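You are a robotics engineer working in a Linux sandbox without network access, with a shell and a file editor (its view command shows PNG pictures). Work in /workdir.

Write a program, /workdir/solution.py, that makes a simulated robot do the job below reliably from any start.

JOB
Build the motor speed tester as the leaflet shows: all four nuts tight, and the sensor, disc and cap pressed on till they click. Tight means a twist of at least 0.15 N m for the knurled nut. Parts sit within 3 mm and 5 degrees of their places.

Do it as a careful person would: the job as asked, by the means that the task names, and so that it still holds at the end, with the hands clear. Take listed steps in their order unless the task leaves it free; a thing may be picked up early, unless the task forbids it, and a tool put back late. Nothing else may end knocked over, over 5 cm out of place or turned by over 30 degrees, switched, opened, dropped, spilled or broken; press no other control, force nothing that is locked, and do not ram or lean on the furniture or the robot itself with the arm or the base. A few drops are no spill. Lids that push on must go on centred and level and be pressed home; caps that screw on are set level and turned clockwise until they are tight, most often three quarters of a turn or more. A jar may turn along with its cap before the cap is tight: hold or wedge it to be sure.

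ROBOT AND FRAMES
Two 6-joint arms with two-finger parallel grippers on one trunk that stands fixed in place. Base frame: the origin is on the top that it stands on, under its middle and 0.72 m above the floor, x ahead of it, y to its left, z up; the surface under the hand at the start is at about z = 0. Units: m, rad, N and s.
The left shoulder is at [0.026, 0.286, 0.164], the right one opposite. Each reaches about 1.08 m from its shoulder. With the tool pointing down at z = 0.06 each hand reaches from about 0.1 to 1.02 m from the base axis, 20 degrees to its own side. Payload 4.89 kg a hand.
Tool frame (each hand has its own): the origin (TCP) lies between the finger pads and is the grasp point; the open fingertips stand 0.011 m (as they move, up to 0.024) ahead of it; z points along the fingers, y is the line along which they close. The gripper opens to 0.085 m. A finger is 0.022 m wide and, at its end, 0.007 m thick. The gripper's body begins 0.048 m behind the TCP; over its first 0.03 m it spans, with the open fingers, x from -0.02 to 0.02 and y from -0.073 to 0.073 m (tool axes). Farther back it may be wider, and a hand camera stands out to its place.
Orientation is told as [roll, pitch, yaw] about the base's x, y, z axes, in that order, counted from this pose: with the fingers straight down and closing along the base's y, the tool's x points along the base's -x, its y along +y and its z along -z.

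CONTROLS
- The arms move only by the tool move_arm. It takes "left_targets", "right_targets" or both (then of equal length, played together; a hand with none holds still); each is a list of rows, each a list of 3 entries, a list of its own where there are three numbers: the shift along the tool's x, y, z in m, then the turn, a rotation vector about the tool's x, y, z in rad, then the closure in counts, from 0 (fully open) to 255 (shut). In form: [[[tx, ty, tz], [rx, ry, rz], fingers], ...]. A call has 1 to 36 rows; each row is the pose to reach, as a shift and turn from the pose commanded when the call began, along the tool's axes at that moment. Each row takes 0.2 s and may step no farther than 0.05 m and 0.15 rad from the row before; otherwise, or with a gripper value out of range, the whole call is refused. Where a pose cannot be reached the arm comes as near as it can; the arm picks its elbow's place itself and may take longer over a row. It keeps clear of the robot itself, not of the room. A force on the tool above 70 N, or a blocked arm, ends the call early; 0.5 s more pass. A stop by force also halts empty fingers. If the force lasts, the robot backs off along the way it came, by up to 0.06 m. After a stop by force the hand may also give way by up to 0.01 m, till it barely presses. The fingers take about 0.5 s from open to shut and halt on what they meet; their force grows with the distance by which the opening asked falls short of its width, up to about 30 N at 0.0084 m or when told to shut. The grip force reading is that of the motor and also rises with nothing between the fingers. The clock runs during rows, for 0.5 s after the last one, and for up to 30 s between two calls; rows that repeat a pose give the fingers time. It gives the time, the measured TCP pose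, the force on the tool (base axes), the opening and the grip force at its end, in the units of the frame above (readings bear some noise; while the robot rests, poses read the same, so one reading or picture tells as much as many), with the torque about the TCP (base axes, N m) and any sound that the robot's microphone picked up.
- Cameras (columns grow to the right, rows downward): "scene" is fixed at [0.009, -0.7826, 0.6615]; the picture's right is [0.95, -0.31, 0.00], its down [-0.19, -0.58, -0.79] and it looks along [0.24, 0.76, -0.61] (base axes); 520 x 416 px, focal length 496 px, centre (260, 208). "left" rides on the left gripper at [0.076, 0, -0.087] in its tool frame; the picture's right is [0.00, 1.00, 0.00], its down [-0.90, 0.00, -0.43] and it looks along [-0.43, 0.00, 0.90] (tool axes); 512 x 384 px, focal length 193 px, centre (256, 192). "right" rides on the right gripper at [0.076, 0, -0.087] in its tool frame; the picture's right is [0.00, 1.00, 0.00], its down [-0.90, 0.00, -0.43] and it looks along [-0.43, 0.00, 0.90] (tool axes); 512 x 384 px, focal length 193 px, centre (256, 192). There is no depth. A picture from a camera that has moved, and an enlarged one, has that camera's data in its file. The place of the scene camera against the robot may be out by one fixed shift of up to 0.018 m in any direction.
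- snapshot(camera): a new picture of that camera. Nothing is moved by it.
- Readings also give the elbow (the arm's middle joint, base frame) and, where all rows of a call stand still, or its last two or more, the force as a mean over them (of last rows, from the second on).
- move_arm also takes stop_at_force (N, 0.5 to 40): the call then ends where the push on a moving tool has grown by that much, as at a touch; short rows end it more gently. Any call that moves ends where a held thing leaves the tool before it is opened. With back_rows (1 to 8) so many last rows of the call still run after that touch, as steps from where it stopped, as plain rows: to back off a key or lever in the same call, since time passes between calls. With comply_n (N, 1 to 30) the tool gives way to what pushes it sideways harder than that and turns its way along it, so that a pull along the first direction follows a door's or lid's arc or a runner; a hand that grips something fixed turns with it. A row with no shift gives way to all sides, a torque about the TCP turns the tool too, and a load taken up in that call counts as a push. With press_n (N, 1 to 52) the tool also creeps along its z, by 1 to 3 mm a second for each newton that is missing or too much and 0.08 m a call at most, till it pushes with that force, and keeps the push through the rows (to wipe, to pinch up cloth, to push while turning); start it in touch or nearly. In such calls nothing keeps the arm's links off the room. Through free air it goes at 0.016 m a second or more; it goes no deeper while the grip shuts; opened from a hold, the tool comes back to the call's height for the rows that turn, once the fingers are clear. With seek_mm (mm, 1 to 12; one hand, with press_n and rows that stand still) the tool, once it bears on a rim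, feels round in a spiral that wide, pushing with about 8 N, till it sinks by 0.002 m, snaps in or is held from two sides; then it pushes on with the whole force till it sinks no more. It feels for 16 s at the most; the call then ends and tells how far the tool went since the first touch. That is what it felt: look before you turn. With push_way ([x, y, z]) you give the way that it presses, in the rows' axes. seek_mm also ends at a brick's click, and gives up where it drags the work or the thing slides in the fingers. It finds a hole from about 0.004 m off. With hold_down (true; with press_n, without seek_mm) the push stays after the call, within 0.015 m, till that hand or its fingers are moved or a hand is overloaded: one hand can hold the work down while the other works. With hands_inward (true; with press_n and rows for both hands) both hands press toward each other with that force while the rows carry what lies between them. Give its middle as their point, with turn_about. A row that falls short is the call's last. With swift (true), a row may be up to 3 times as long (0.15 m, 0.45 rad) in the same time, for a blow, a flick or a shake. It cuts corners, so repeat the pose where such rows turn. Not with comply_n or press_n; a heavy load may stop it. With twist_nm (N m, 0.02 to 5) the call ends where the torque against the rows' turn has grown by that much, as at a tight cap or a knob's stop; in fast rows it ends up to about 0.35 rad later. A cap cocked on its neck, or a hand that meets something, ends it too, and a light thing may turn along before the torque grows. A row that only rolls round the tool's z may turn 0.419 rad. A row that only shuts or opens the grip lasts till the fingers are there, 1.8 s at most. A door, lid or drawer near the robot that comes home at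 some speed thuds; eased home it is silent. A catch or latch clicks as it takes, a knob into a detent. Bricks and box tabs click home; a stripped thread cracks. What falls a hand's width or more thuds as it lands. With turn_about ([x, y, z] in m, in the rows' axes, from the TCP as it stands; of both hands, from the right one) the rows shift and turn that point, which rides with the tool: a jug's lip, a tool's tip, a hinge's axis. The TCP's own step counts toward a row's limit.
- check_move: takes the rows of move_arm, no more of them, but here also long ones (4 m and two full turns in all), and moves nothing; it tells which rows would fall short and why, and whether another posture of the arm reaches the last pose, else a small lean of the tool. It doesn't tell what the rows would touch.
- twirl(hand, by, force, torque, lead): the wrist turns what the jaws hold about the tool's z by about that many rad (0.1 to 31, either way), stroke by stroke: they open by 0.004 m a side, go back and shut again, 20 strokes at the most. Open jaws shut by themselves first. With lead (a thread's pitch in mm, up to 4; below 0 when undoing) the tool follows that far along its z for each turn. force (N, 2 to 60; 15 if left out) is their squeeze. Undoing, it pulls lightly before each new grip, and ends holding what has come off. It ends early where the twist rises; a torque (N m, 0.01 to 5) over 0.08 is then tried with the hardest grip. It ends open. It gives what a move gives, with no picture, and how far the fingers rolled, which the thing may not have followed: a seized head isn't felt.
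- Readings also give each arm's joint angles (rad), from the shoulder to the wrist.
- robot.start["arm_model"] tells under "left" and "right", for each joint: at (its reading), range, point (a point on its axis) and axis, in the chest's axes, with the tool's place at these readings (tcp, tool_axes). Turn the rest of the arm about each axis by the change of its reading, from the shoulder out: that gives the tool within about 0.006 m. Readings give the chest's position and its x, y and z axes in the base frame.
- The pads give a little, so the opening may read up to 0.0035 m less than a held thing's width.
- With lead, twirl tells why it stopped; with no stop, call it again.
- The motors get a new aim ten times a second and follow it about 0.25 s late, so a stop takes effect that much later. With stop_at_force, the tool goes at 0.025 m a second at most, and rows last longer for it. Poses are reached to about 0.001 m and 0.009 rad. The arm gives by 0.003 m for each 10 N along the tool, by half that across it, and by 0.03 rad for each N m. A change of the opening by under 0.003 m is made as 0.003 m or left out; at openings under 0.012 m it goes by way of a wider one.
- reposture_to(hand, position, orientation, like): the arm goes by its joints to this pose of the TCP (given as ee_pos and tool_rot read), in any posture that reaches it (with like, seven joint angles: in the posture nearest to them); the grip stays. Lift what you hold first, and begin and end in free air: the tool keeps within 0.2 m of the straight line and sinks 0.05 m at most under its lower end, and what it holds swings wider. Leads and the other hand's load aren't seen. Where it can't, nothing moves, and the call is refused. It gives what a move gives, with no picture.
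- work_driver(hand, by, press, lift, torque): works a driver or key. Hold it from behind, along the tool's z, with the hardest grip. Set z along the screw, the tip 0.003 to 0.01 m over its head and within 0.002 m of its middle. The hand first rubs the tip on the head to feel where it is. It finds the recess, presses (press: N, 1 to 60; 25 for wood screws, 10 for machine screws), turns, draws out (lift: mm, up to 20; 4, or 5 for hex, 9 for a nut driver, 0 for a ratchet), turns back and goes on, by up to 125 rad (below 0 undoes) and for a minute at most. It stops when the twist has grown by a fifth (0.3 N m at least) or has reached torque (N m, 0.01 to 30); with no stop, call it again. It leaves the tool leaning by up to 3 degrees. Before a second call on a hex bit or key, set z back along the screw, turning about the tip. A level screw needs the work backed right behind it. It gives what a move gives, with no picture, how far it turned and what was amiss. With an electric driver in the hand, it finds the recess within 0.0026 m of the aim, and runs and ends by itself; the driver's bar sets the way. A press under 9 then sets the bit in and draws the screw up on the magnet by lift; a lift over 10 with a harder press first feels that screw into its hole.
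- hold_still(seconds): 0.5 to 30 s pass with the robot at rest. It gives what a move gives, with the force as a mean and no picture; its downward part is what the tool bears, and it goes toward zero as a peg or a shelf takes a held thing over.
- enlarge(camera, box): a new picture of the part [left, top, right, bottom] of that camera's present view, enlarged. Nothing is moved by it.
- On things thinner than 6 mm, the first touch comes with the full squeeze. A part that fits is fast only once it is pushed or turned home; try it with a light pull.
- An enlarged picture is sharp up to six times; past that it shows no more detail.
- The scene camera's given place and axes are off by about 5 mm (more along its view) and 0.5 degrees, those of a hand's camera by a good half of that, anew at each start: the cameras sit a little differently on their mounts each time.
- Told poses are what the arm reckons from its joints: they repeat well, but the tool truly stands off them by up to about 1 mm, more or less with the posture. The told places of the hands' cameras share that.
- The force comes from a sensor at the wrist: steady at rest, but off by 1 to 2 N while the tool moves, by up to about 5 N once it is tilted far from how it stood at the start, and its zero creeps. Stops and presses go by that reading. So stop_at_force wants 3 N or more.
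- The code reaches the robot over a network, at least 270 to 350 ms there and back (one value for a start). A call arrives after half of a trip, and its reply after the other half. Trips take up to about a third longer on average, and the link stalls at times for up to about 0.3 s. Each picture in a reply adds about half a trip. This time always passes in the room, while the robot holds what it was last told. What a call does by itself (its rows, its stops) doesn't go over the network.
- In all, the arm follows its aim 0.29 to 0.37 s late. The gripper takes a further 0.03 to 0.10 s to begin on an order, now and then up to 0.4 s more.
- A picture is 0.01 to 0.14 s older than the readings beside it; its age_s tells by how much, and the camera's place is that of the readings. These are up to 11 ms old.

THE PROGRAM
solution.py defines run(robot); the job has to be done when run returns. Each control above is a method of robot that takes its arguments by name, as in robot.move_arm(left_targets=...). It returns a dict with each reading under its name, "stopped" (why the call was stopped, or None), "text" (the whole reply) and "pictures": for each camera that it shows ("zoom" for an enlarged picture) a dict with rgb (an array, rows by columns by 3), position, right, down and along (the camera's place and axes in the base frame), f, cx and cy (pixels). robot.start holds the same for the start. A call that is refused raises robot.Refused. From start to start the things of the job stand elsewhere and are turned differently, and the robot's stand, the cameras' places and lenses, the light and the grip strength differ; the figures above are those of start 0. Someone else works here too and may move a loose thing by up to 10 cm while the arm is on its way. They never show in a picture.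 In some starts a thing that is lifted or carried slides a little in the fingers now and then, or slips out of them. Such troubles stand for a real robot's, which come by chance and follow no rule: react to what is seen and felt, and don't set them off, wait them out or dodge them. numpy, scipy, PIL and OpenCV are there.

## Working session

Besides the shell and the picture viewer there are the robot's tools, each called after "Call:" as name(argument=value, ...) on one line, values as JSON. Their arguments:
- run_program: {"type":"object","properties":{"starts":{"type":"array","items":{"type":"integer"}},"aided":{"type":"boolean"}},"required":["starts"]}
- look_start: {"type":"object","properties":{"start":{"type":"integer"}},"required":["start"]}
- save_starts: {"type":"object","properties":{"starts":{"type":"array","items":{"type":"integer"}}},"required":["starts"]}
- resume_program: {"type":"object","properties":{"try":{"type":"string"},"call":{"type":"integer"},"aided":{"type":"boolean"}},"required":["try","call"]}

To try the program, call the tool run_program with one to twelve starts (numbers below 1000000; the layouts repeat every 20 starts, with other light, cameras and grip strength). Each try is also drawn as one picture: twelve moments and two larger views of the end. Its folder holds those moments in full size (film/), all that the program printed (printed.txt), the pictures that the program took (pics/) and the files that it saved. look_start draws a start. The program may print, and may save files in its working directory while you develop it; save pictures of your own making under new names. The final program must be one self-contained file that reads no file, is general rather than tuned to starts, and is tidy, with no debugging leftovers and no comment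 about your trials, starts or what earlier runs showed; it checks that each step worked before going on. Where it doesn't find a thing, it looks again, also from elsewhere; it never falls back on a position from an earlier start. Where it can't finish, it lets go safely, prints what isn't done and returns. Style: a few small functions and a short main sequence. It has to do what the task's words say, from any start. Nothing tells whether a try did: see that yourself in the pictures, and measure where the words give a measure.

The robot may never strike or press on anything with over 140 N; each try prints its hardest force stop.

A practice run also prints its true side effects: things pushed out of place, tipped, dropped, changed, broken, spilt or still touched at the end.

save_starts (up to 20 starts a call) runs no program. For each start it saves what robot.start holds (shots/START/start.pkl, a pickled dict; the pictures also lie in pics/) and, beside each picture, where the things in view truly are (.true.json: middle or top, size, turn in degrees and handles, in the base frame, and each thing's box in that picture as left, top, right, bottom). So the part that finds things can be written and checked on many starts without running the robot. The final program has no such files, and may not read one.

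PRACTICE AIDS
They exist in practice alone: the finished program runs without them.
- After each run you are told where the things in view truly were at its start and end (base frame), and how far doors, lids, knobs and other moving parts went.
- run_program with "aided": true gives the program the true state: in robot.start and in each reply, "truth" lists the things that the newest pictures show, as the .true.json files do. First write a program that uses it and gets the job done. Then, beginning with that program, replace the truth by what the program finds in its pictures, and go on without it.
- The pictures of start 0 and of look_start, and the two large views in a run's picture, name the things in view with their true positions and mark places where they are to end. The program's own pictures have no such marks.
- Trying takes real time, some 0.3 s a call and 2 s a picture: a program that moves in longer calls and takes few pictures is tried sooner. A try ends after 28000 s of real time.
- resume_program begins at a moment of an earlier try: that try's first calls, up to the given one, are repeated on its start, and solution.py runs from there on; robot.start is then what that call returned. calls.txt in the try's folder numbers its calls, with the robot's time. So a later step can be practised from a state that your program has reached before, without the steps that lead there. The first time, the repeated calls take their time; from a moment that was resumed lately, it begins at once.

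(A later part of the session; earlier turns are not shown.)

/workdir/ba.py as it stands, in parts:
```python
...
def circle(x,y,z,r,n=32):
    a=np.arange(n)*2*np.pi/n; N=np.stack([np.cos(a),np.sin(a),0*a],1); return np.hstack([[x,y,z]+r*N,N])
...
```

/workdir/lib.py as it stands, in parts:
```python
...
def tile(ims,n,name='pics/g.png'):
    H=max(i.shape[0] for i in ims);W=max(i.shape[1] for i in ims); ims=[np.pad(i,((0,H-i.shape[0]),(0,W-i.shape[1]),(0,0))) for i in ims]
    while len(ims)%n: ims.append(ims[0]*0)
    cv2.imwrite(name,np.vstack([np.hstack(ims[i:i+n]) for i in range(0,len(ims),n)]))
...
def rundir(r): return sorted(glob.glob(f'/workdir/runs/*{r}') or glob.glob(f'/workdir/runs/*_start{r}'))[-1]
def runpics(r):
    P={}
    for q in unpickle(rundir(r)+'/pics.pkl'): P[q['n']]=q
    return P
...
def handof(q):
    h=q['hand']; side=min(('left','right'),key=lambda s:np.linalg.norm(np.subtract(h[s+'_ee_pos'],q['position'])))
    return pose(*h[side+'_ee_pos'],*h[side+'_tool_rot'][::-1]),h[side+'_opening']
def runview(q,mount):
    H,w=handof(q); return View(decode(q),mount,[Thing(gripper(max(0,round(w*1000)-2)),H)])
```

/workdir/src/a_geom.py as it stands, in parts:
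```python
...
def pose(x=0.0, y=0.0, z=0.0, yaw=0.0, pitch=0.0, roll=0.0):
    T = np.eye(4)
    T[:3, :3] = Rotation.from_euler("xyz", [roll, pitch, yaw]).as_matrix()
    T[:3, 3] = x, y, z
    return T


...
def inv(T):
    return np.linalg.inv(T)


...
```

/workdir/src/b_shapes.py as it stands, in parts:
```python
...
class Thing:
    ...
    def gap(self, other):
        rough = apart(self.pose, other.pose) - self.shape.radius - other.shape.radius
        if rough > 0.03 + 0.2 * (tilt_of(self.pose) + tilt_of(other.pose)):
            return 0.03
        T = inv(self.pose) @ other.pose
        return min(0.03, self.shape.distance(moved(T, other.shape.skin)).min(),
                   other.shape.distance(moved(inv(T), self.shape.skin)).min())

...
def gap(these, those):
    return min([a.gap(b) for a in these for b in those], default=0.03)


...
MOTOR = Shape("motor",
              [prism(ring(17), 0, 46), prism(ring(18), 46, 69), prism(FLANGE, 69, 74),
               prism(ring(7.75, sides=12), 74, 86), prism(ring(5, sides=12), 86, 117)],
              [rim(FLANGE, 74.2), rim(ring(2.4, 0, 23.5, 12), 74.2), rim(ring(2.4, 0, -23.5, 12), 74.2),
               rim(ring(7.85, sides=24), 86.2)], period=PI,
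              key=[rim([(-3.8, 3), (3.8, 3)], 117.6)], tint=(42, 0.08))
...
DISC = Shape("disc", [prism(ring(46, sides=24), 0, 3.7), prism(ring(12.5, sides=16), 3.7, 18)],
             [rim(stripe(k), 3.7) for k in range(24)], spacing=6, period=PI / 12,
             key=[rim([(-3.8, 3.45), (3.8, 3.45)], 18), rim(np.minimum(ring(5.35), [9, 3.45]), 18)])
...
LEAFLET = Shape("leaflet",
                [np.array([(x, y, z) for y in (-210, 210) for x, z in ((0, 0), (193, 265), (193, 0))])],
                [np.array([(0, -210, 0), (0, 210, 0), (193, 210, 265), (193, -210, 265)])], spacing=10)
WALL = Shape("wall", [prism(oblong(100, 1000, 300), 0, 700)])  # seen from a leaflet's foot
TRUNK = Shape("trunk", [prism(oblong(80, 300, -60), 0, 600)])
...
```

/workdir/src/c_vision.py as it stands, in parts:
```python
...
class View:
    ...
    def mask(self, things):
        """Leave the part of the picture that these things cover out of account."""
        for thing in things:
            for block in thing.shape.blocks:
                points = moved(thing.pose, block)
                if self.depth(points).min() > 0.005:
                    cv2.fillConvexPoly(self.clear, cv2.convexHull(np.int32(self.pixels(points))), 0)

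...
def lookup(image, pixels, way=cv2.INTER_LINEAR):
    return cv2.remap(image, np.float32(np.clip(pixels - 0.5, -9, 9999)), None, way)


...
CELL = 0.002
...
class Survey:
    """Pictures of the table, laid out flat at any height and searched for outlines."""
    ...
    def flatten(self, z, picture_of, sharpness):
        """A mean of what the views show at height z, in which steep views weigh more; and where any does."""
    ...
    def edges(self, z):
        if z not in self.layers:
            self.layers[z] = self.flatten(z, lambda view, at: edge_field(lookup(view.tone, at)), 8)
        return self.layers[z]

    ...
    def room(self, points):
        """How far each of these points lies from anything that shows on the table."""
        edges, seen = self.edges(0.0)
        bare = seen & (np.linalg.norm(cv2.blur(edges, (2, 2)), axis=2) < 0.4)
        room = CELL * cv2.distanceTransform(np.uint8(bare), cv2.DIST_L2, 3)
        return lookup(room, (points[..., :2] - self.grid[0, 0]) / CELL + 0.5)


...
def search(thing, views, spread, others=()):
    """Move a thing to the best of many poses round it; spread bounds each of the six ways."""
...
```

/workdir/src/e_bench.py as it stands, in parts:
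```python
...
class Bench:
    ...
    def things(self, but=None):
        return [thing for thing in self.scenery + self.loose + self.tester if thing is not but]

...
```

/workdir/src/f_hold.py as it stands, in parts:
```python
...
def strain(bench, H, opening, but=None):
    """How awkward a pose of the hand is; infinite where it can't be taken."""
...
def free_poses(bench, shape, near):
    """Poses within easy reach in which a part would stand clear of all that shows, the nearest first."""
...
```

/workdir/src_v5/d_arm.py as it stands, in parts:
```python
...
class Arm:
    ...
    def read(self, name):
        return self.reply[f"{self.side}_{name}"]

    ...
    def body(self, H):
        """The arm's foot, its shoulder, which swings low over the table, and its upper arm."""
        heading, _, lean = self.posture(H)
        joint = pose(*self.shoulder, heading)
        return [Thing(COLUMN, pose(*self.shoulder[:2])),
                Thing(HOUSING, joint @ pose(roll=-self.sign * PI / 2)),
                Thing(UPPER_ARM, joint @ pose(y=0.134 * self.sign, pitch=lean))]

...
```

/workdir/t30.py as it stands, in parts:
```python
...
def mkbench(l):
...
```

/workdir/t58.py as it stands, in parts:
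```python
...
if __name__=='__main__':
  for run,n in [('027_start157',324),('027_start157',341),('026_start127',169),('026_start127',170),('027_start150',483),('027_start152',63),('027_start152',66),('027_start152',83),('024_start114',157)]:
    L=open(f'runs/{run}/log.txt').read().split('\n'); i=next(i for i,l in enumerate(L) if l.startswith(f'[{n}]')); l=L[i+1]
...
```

View /workdir/pics/g.png

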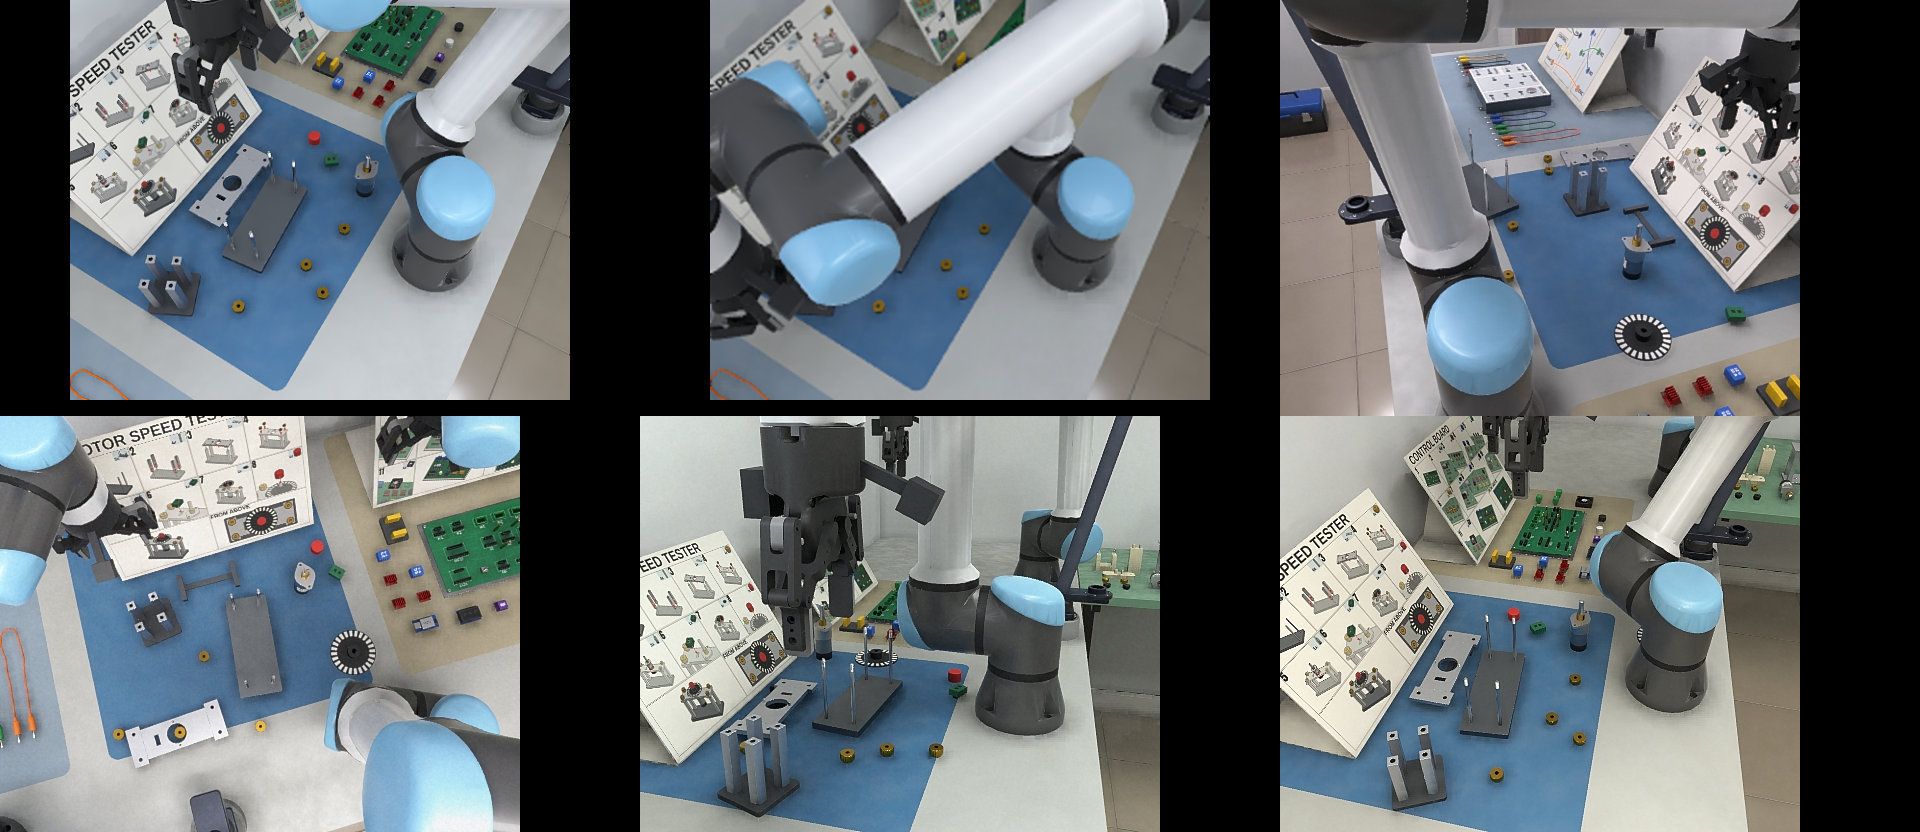

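```bash
cd /workdir && grep -h -A1 "'stop_at_force': 15} <.*pick/straight" runs/02[1-7]_start*/log.txt | grep -c "time:"; grep -A1 "'stop_at_force': 15} <.*pick/straight" runs/02[1-7]_start*/log.txt | grep stopped | cut -c1-260; cat t53.py; cat t30.py | head -30; sed -n 85,114p runs/027_start152/log.txt | grep '##' | cut -c1-250; grep STOCK runs/027_start152/log.txt | head -2
```

```text
645
runs/022_start79/log.txt-    time: 565.5 | ee_pos: [0.2734, 0.7483, 0.0514] | tool_rot: [-0.005, 0.0, 1.566] | force: [0.0, -0.4, 0.6] | wrist_torque: [0.05, 0.02, 0.0] | opening: 0.0 | grip_force: 30.3 | left joints allow a turn about the tool's z of: [3.142,
runs/022_start81/log.txt-    time: 278.3 | ee_pos: [0.4191, 0.6799, 0.1252] | tool_rot: [0.002, -0.002, -0.545] | force: [0.1, 0.5, -0.7] | wrist_torque: [-0.1, 0.01, -0.03] | opening: 0.0 | grip_force: 23.1 | left joints allow a turn about the tool's z of: [1
runs/022_start81/log.txt-    time: 1156.0 | ee_pos: [0.3889, 0.5649, 0.0525] | tool_rot: [-0.004, 0.0, 2.88] | force: [-0.3, -0.3, -0.4] | wrist_torque: [0.01, -0.05, -0.02] | opening: 0.0 | grip_force: 24.8 | left joints allow a turn about the tool's z of: [5
runs/023_start79/log.txt-    time: 400.3 | ee_pos: [0.4059, 0.4124, 0.054] | tool_rot: [0.004, 0.002, -0.763] | force: [0.5, -0.2, 0.1] | wrist_torque: [0.06, 0.07, 0.0] | opening: 0.0 | grip_force: 30.0 | left joints allow a turn about the tool's z of: [1.92,
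runs/027_start141/log.txt-    time: 1035.8 | ee_pos: [0.3214, 0.4171, 0.1378] | tool_rot: [-0.005, -0.01, -1.133] | force: [-0.5, -13.2, -0.6] | wrist_torque: [0.0, -0.13, 0.04] | opening: 0.0216 | grip_force: 42.0 | left joints allow a turn about the tool's z
runs/027_start149/log.txt-    time: 1086.1 | ee_pos: [0.3473, -0.2178, 0.1389] | tool_rot: [0.002, 0.484, 1.077] | force: [-2.1, -9.1, 2.0] | wrist_torque: [0.04, 0.08, 0.07] | opening: 0.0215 | grip_force: 37.7 | right joints allow a turn about the tool's z o
from t30 import *
for k,s in SH.items():
    if isinstance(s,Fallen):
        out=[]
        for g in tipping_grips(s)[::2][:1]+tipping_grips(s)[::2][-1:]:
            hand=Thing(gripper(round(g.opening*1000)),g.pose); shut=Thing(gripper(round(g.width*1000)),g.pose)
            held=inv(g.pose)@pose(yaw=yaw_of(g.pose))@s.lie@inv(s.tipped.lie); H=inv(held)
            out.append((round(hand.lowest()*1000,1),round(shut.lowest()*1000,1),round(hand.gap(Thing(s,pose()))*1000,1),'put',round(Thing(gripper(round(g.width*1000)),H).lowest()*1000,1),round(tilt_of(H),2)))
        print(k,np.array(out,object).tolist())
# put_down timing
class Done(Exception): pass
for l in 3,13,14:
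    b=mkbench(l); import re
    r={3:'024_start103',13:'024_start113',14:'024_start114'}[l]; L=open(rundir(r)+'/log.txt').read(); P=runpics(r)
    ns=[int(m) for m in re.findall(r'\[(\d+)\] snapshot.*look_round',L)][:6]; vs=[runview(P[n],np.zeros(6)) for n in ns]
    for v in vs: v.mask(v.cover)
    b.survey=Survey(vs,b.middle); b.scenery=[t for t in b.scenery if t.shape is LEAFLET]+[Thing(WALL,pose(.53 if l!=4 else .48)),Thing(TRUNK,pose())]+b.idle.body(pose(*b.idle.shoulder[:2],.35,-1.4*b.idle.sign)@pose(.485-.065*b.idle.sign))
    def go(H): raise Done(H)
    b.go=go
    for s in CAP_DOWN,CAP_OVER,MOTOR_DOWN,POST_DOWN,SENSOR_OVER,PLATE:
        g=next(grips(s)); b.held=Thing(s,inv(g.pose)); b.source=Thing(s,pose(.4,0)); b.arm.aim=pose(.2,b.middle+.25,.15); b.arm.reply=dict(b.arm.reply); b.arm.reply[b.arm.side+'_opening']=g.width; b.arm.opening=0; t0=time.time()
        try: put_down(b)
        except Done as e: Q=e.args[0]@b.held.pose; print(l,s.name,Q[:2,3].round(3),round(np.degrees(yaw_of(Q))),round(time.time()-t0,1))
        except Failed as e: print(l,s.name,e,round(time.time()-t0,1))
# offline: plan drags from the truth
from lib import *
from tab2 import truth
class R(FakeRobot):
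    def note(s,*a): pass
def mkbench(l):
    b=Bench(R(l)); T=truth(l)
    for t in T:
        P=pose(*t['centre'][:2],t['foot_top_z'][0],np.radians(t['yaw']))
        if t['name']=='steel base': b.tester=[Thing(BASE,P)]
        elif t['name'] in NAMES: b.loose.append(Thing(NAMES[t['name']],P))
        elif 'leaflet' in t['name']:
            P=pose(t['centre'][0]-.0965,t['centre'][1]); b.scenery+=[Thing(LEAFLET,P),Thing(WALL,P)]
    ps=[t.pose for t in b.loose if t.shape is POST]
    b.loose.insert(0,Thing(BOARD,pose(*np.mean([p[:2,3] for p in ps],0),0,yaw_of(ps[0]))))
    b.view=b.lens; return b
if __name__=='__main__':
  for l in 1,6,10,5:
    b=mkbench(l); base=b.deck(); t0=time.time()
    if l==10: b.loose=[t for t in b.loose if t.shape is not MOTOR]
    base.pose = max((base.pose, base.pose @ pose(yaw=PI)),key=lambda P: apart(P @ pose(0.08), pose(*b.arm.shoulder)))
    holds=ranked_grips(b,base); drag,w=plan_drag(b,base,holds[0]); g=drag_path(base.pose,*drag,1)[0]
    print(l,len(holds),round(stud_reach(b,base.pose),3),np.round(drag,3),[(p.shape.name,p.pose[:2,3]) for p in w],g[:2,3],np.degrees(yaw_of(g)).round(),round(time.time()-t0))
## M inspect [50] <base [364.0, 519.7, 0.0] yaw95.5 tilt0.0 s0.94> d [-0.1, 0.3, 0.0] [0.0, 0.0, -0.0]
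## STOCK peg b(426,724)0.66 top p(468,486)0.87 nut(196,592)0.94 nut(226,460)0.91 nut(310,688)0.90 nut(250,560)0.89 motor(464,310)0.80 senso(326,334)0.71 disc(78,294)0.38 cap(388,298)0.86
## M inspect [52] <disc [75.0, 293.8, 0.0] yaw-2.8 tilt0.0 s0.33> d [-3.0, -0.2, 0.0] [0.0, 0.0, -2.8]
## M inspect [54] <disc [75.1, 294.0, 0.0] yaw-2.9 tilt0.0 s1.00> d [-2.9, -0.0, 0.0] [0.0, 0.0, -2.9]
## KEY disc [0.6, 0.58, 0.46]
## M grasp [57] <disc [75.8, 293.3, 0.0] yaw87.2 tilt0.0 s1.00> d [-0.7, -0.7, 0.0] [0.0, 0.0, 0.1]
## STOCK peg b(428,724)0.55 top p(468,486)0.86 nut(196,592)0.94 nut(310,688)0.92 nut(226,460)0.92 nut(250,560)0.89 motor(234,358)0.59 senso(326,334)0.71 disc(76,294)0.57 cap(388,300)0.84
## STOCK peg b(426,724)0.66 top p(468,486)0.87 nut(196,592)0.94 nut(226,460)0.91 nut(310,688)0.90 nut(250,560)0.89 motor(464,310)0.80 senso(326,334)0.71 disc(78,294)0.38 cap(388,298)0.86
```

```bash
cd /workdir && cp -r src src_v6 && cat > t59.py <<'E'
from t30 import *
import re
def stock(r,k,l):
    b=mkbench(l); L=open(rundir(r)+'/log.txt').read(); P=runpics(r)
    ns=[int(m) for m in re.findall(r'\[(\d+)\] snapshot.*look_round',L)]
    groups=np.split(ns,np.flatnonzero(np.diff(ns)>4)+1); ns=groups[k]
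    mount=np.array(eval(re.search(r'CAL <.*?> (\[.*\])',L)[1]))/1000
    vs=[runview(P[n],mount) for n in ns]
    for v,n in zip(vs,ns): v.mask(v.cover+b.arm.body(handof(P[n])[0]))
    T=P[ns[-1]]['truth']
    b.scenery=[t for t in b.scenery if t.shape is LEAFLET]; b.scenery=[Thing(WALL,pose(np.median([t.pose[0,3] for t in b.scenery]))),Thing(TRUNK,pose())]+b.idle.body(pose(*b.idle.shoulder[:2],.35,-1.4*b.idle.sign)@pose(.485-.065*b.idle.sign))+b.scenery
    for v in vs: v.mask(b.scenery[2:]+b.tester)
    b.survey=Survey(vs,b.middle); return b
if __name__=='__main__':
  b=stock('027_start152',1,12)
  m=next(t for t in b.loose if t.shape is MOTOR); m.pose=pose(.464,.31); b.loose=[t for t in b.loose if t.shape is not DISC]
  H=pose(.0822,.281,.0288,-1.096,.848); b.held=Thing(DISC,inv(H)@pose(.0758,.2933,0,1.52)); b.arm.reply=dict(b.arm.reply); b.arm.reply['left_opening']=.026; b.arm.opening=0
  im=cv2.cvtColor(np.uint8(np.clip(b.survey.room(b.survey.grid)*4000,0,255)),8)
  n=0
  for poses in free_poses(b,DISC,H):
    P=poses[0]; g=gap([Thing(DISC,P)],b.things()); s=[strain(b,Q@inv(b.held.pose),.034) for Q in poses]; n+=1
    if n<25: print(P[:2,3],len(poses),round(g,3),np.round(s,1))
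    cv2.circle(im,tuple(np.int32((P[:2,3]-b.survey.grid[0,0])/CELL).tolist()),2,(0,0,255),-1)
  print(n); cv2.imwrite('pics/g.png',np.ascontiguousarray(im.transpose(1,0,2)[::-1,::-1]))
E
python3 t59.py
```

```text
[0.24  0.685] 1 0.015 [0.4]
[0.24  0.715] 12 0.02 [inf inf inf inf inf inf 1.3 0.4 0.3 0.3 0.4 0.4]
2
```

View /workdir/pics/g.png

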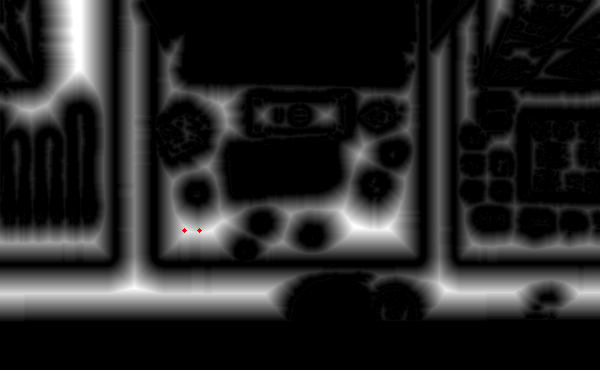

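```bash
cd /workdir && cat > t60.py <<'E'
from t59 import *
ims=[]
for r,k,l in ('027_start152',1,12),('027_start157',0,17),('027_start141',2,1),('027_start146',2,6),('027_start153',1,13),('027_start159',0,19):
    b=stock(r,k,l); edges,seen=b.survey.edges(0.0)
    busy=np.uint8(np.linalg.norm(cv2.blur(edges,(2,2)),axis=2)>0.4)
    solid=cv2.morphologyEx(cv2.morphologyEx(busy,cv2.MORPH_CLOSE,np.ones((9,9))),cv2.MORPH_OPEN,np.ones((5,5)))
    im=np.uint8(b.survey.flatten(0,lambda v,at:lookup(v.colour,at),8)[0][...,::-1])
    im[busy>0]=(0,255,255); im[solid>0]=(0,0,255); im[~seen]=0
    ims.append(np.ascontiguousarray(im.transpose(1,0,2)[::-1,::-1]))
tile(ims,3)
E
python3 t60.py
```

```text
numpy/_core/fromnumeric.py:3860: RuntimeWarning: Mean of empty slice.
  return _methods._mean(a, axis=axis, dtype=dtype,
numpy/_core/_methods.py:144: RuntimeWarning: invalid value encountered in scalar divide
  ret = ret.dtype.type(ret / rcount)
```

View /workdir/pics/g.png

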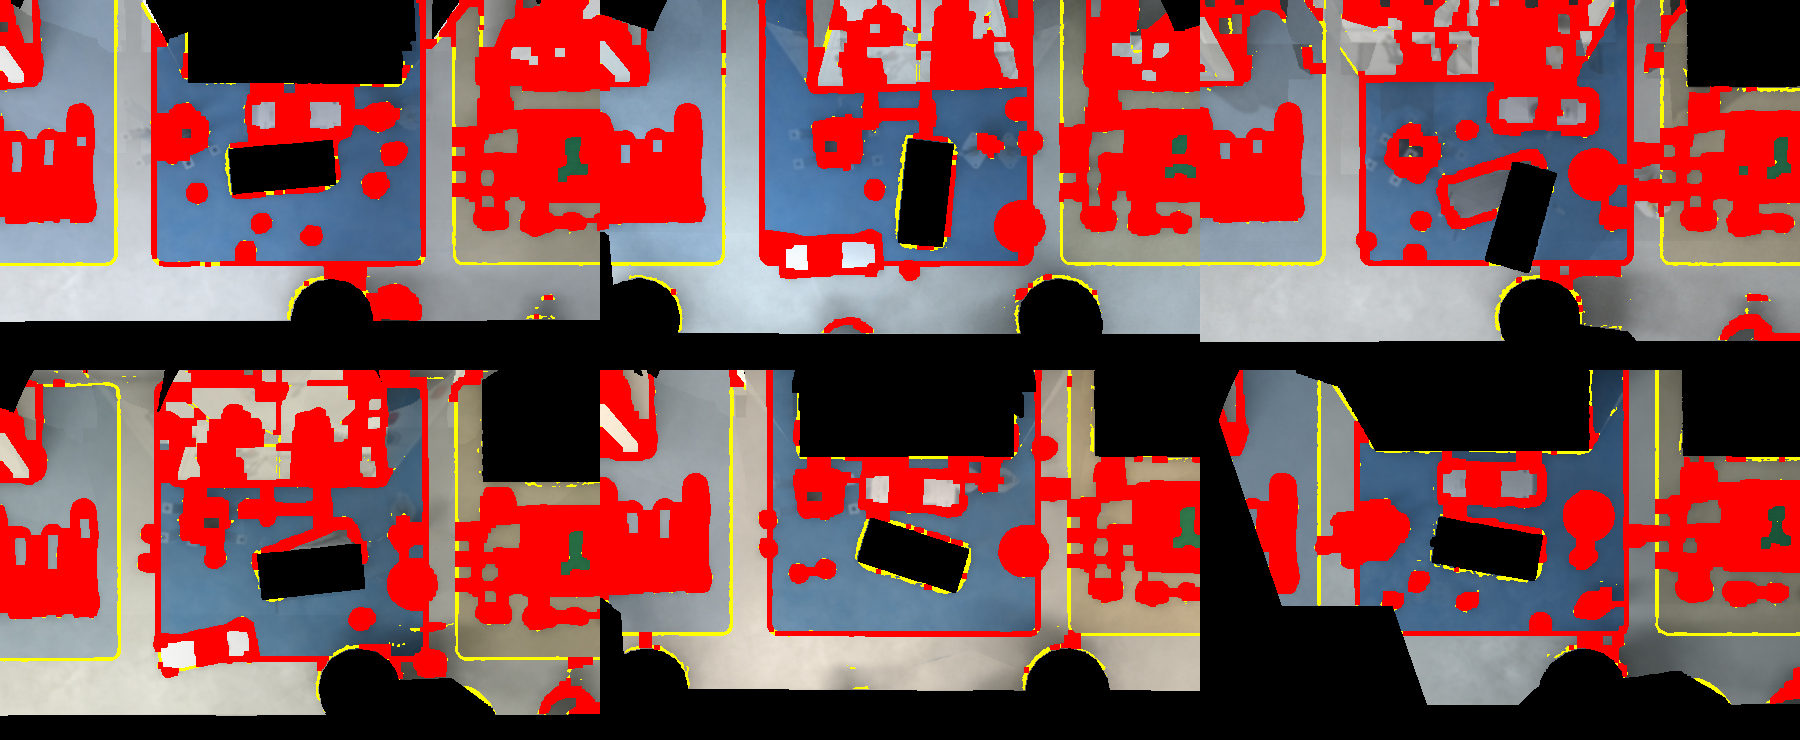

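```bash
cd /workdir && sed -i 's/np.ones((5,5)))/np.ones((7,7)))/' t60.py && python3 t60.py 2>/dev/null; cat ed.py
```

```text
def sub(f,a,b,n=1):
    f='/workdir/'+f; s=open(f).read(); assert a in s,(f,a); open(f,'w').write(s.replace(a,b) if n==0 else s.replace(a,b,n))
def between(f,a,b,new):
    f='/workdir/'+f; s=open(f).read(); i=s.index(a); j=s.index(b,i+1) if b else len(s); open(f,'w').write(s[:i]+new+s[j:])
```

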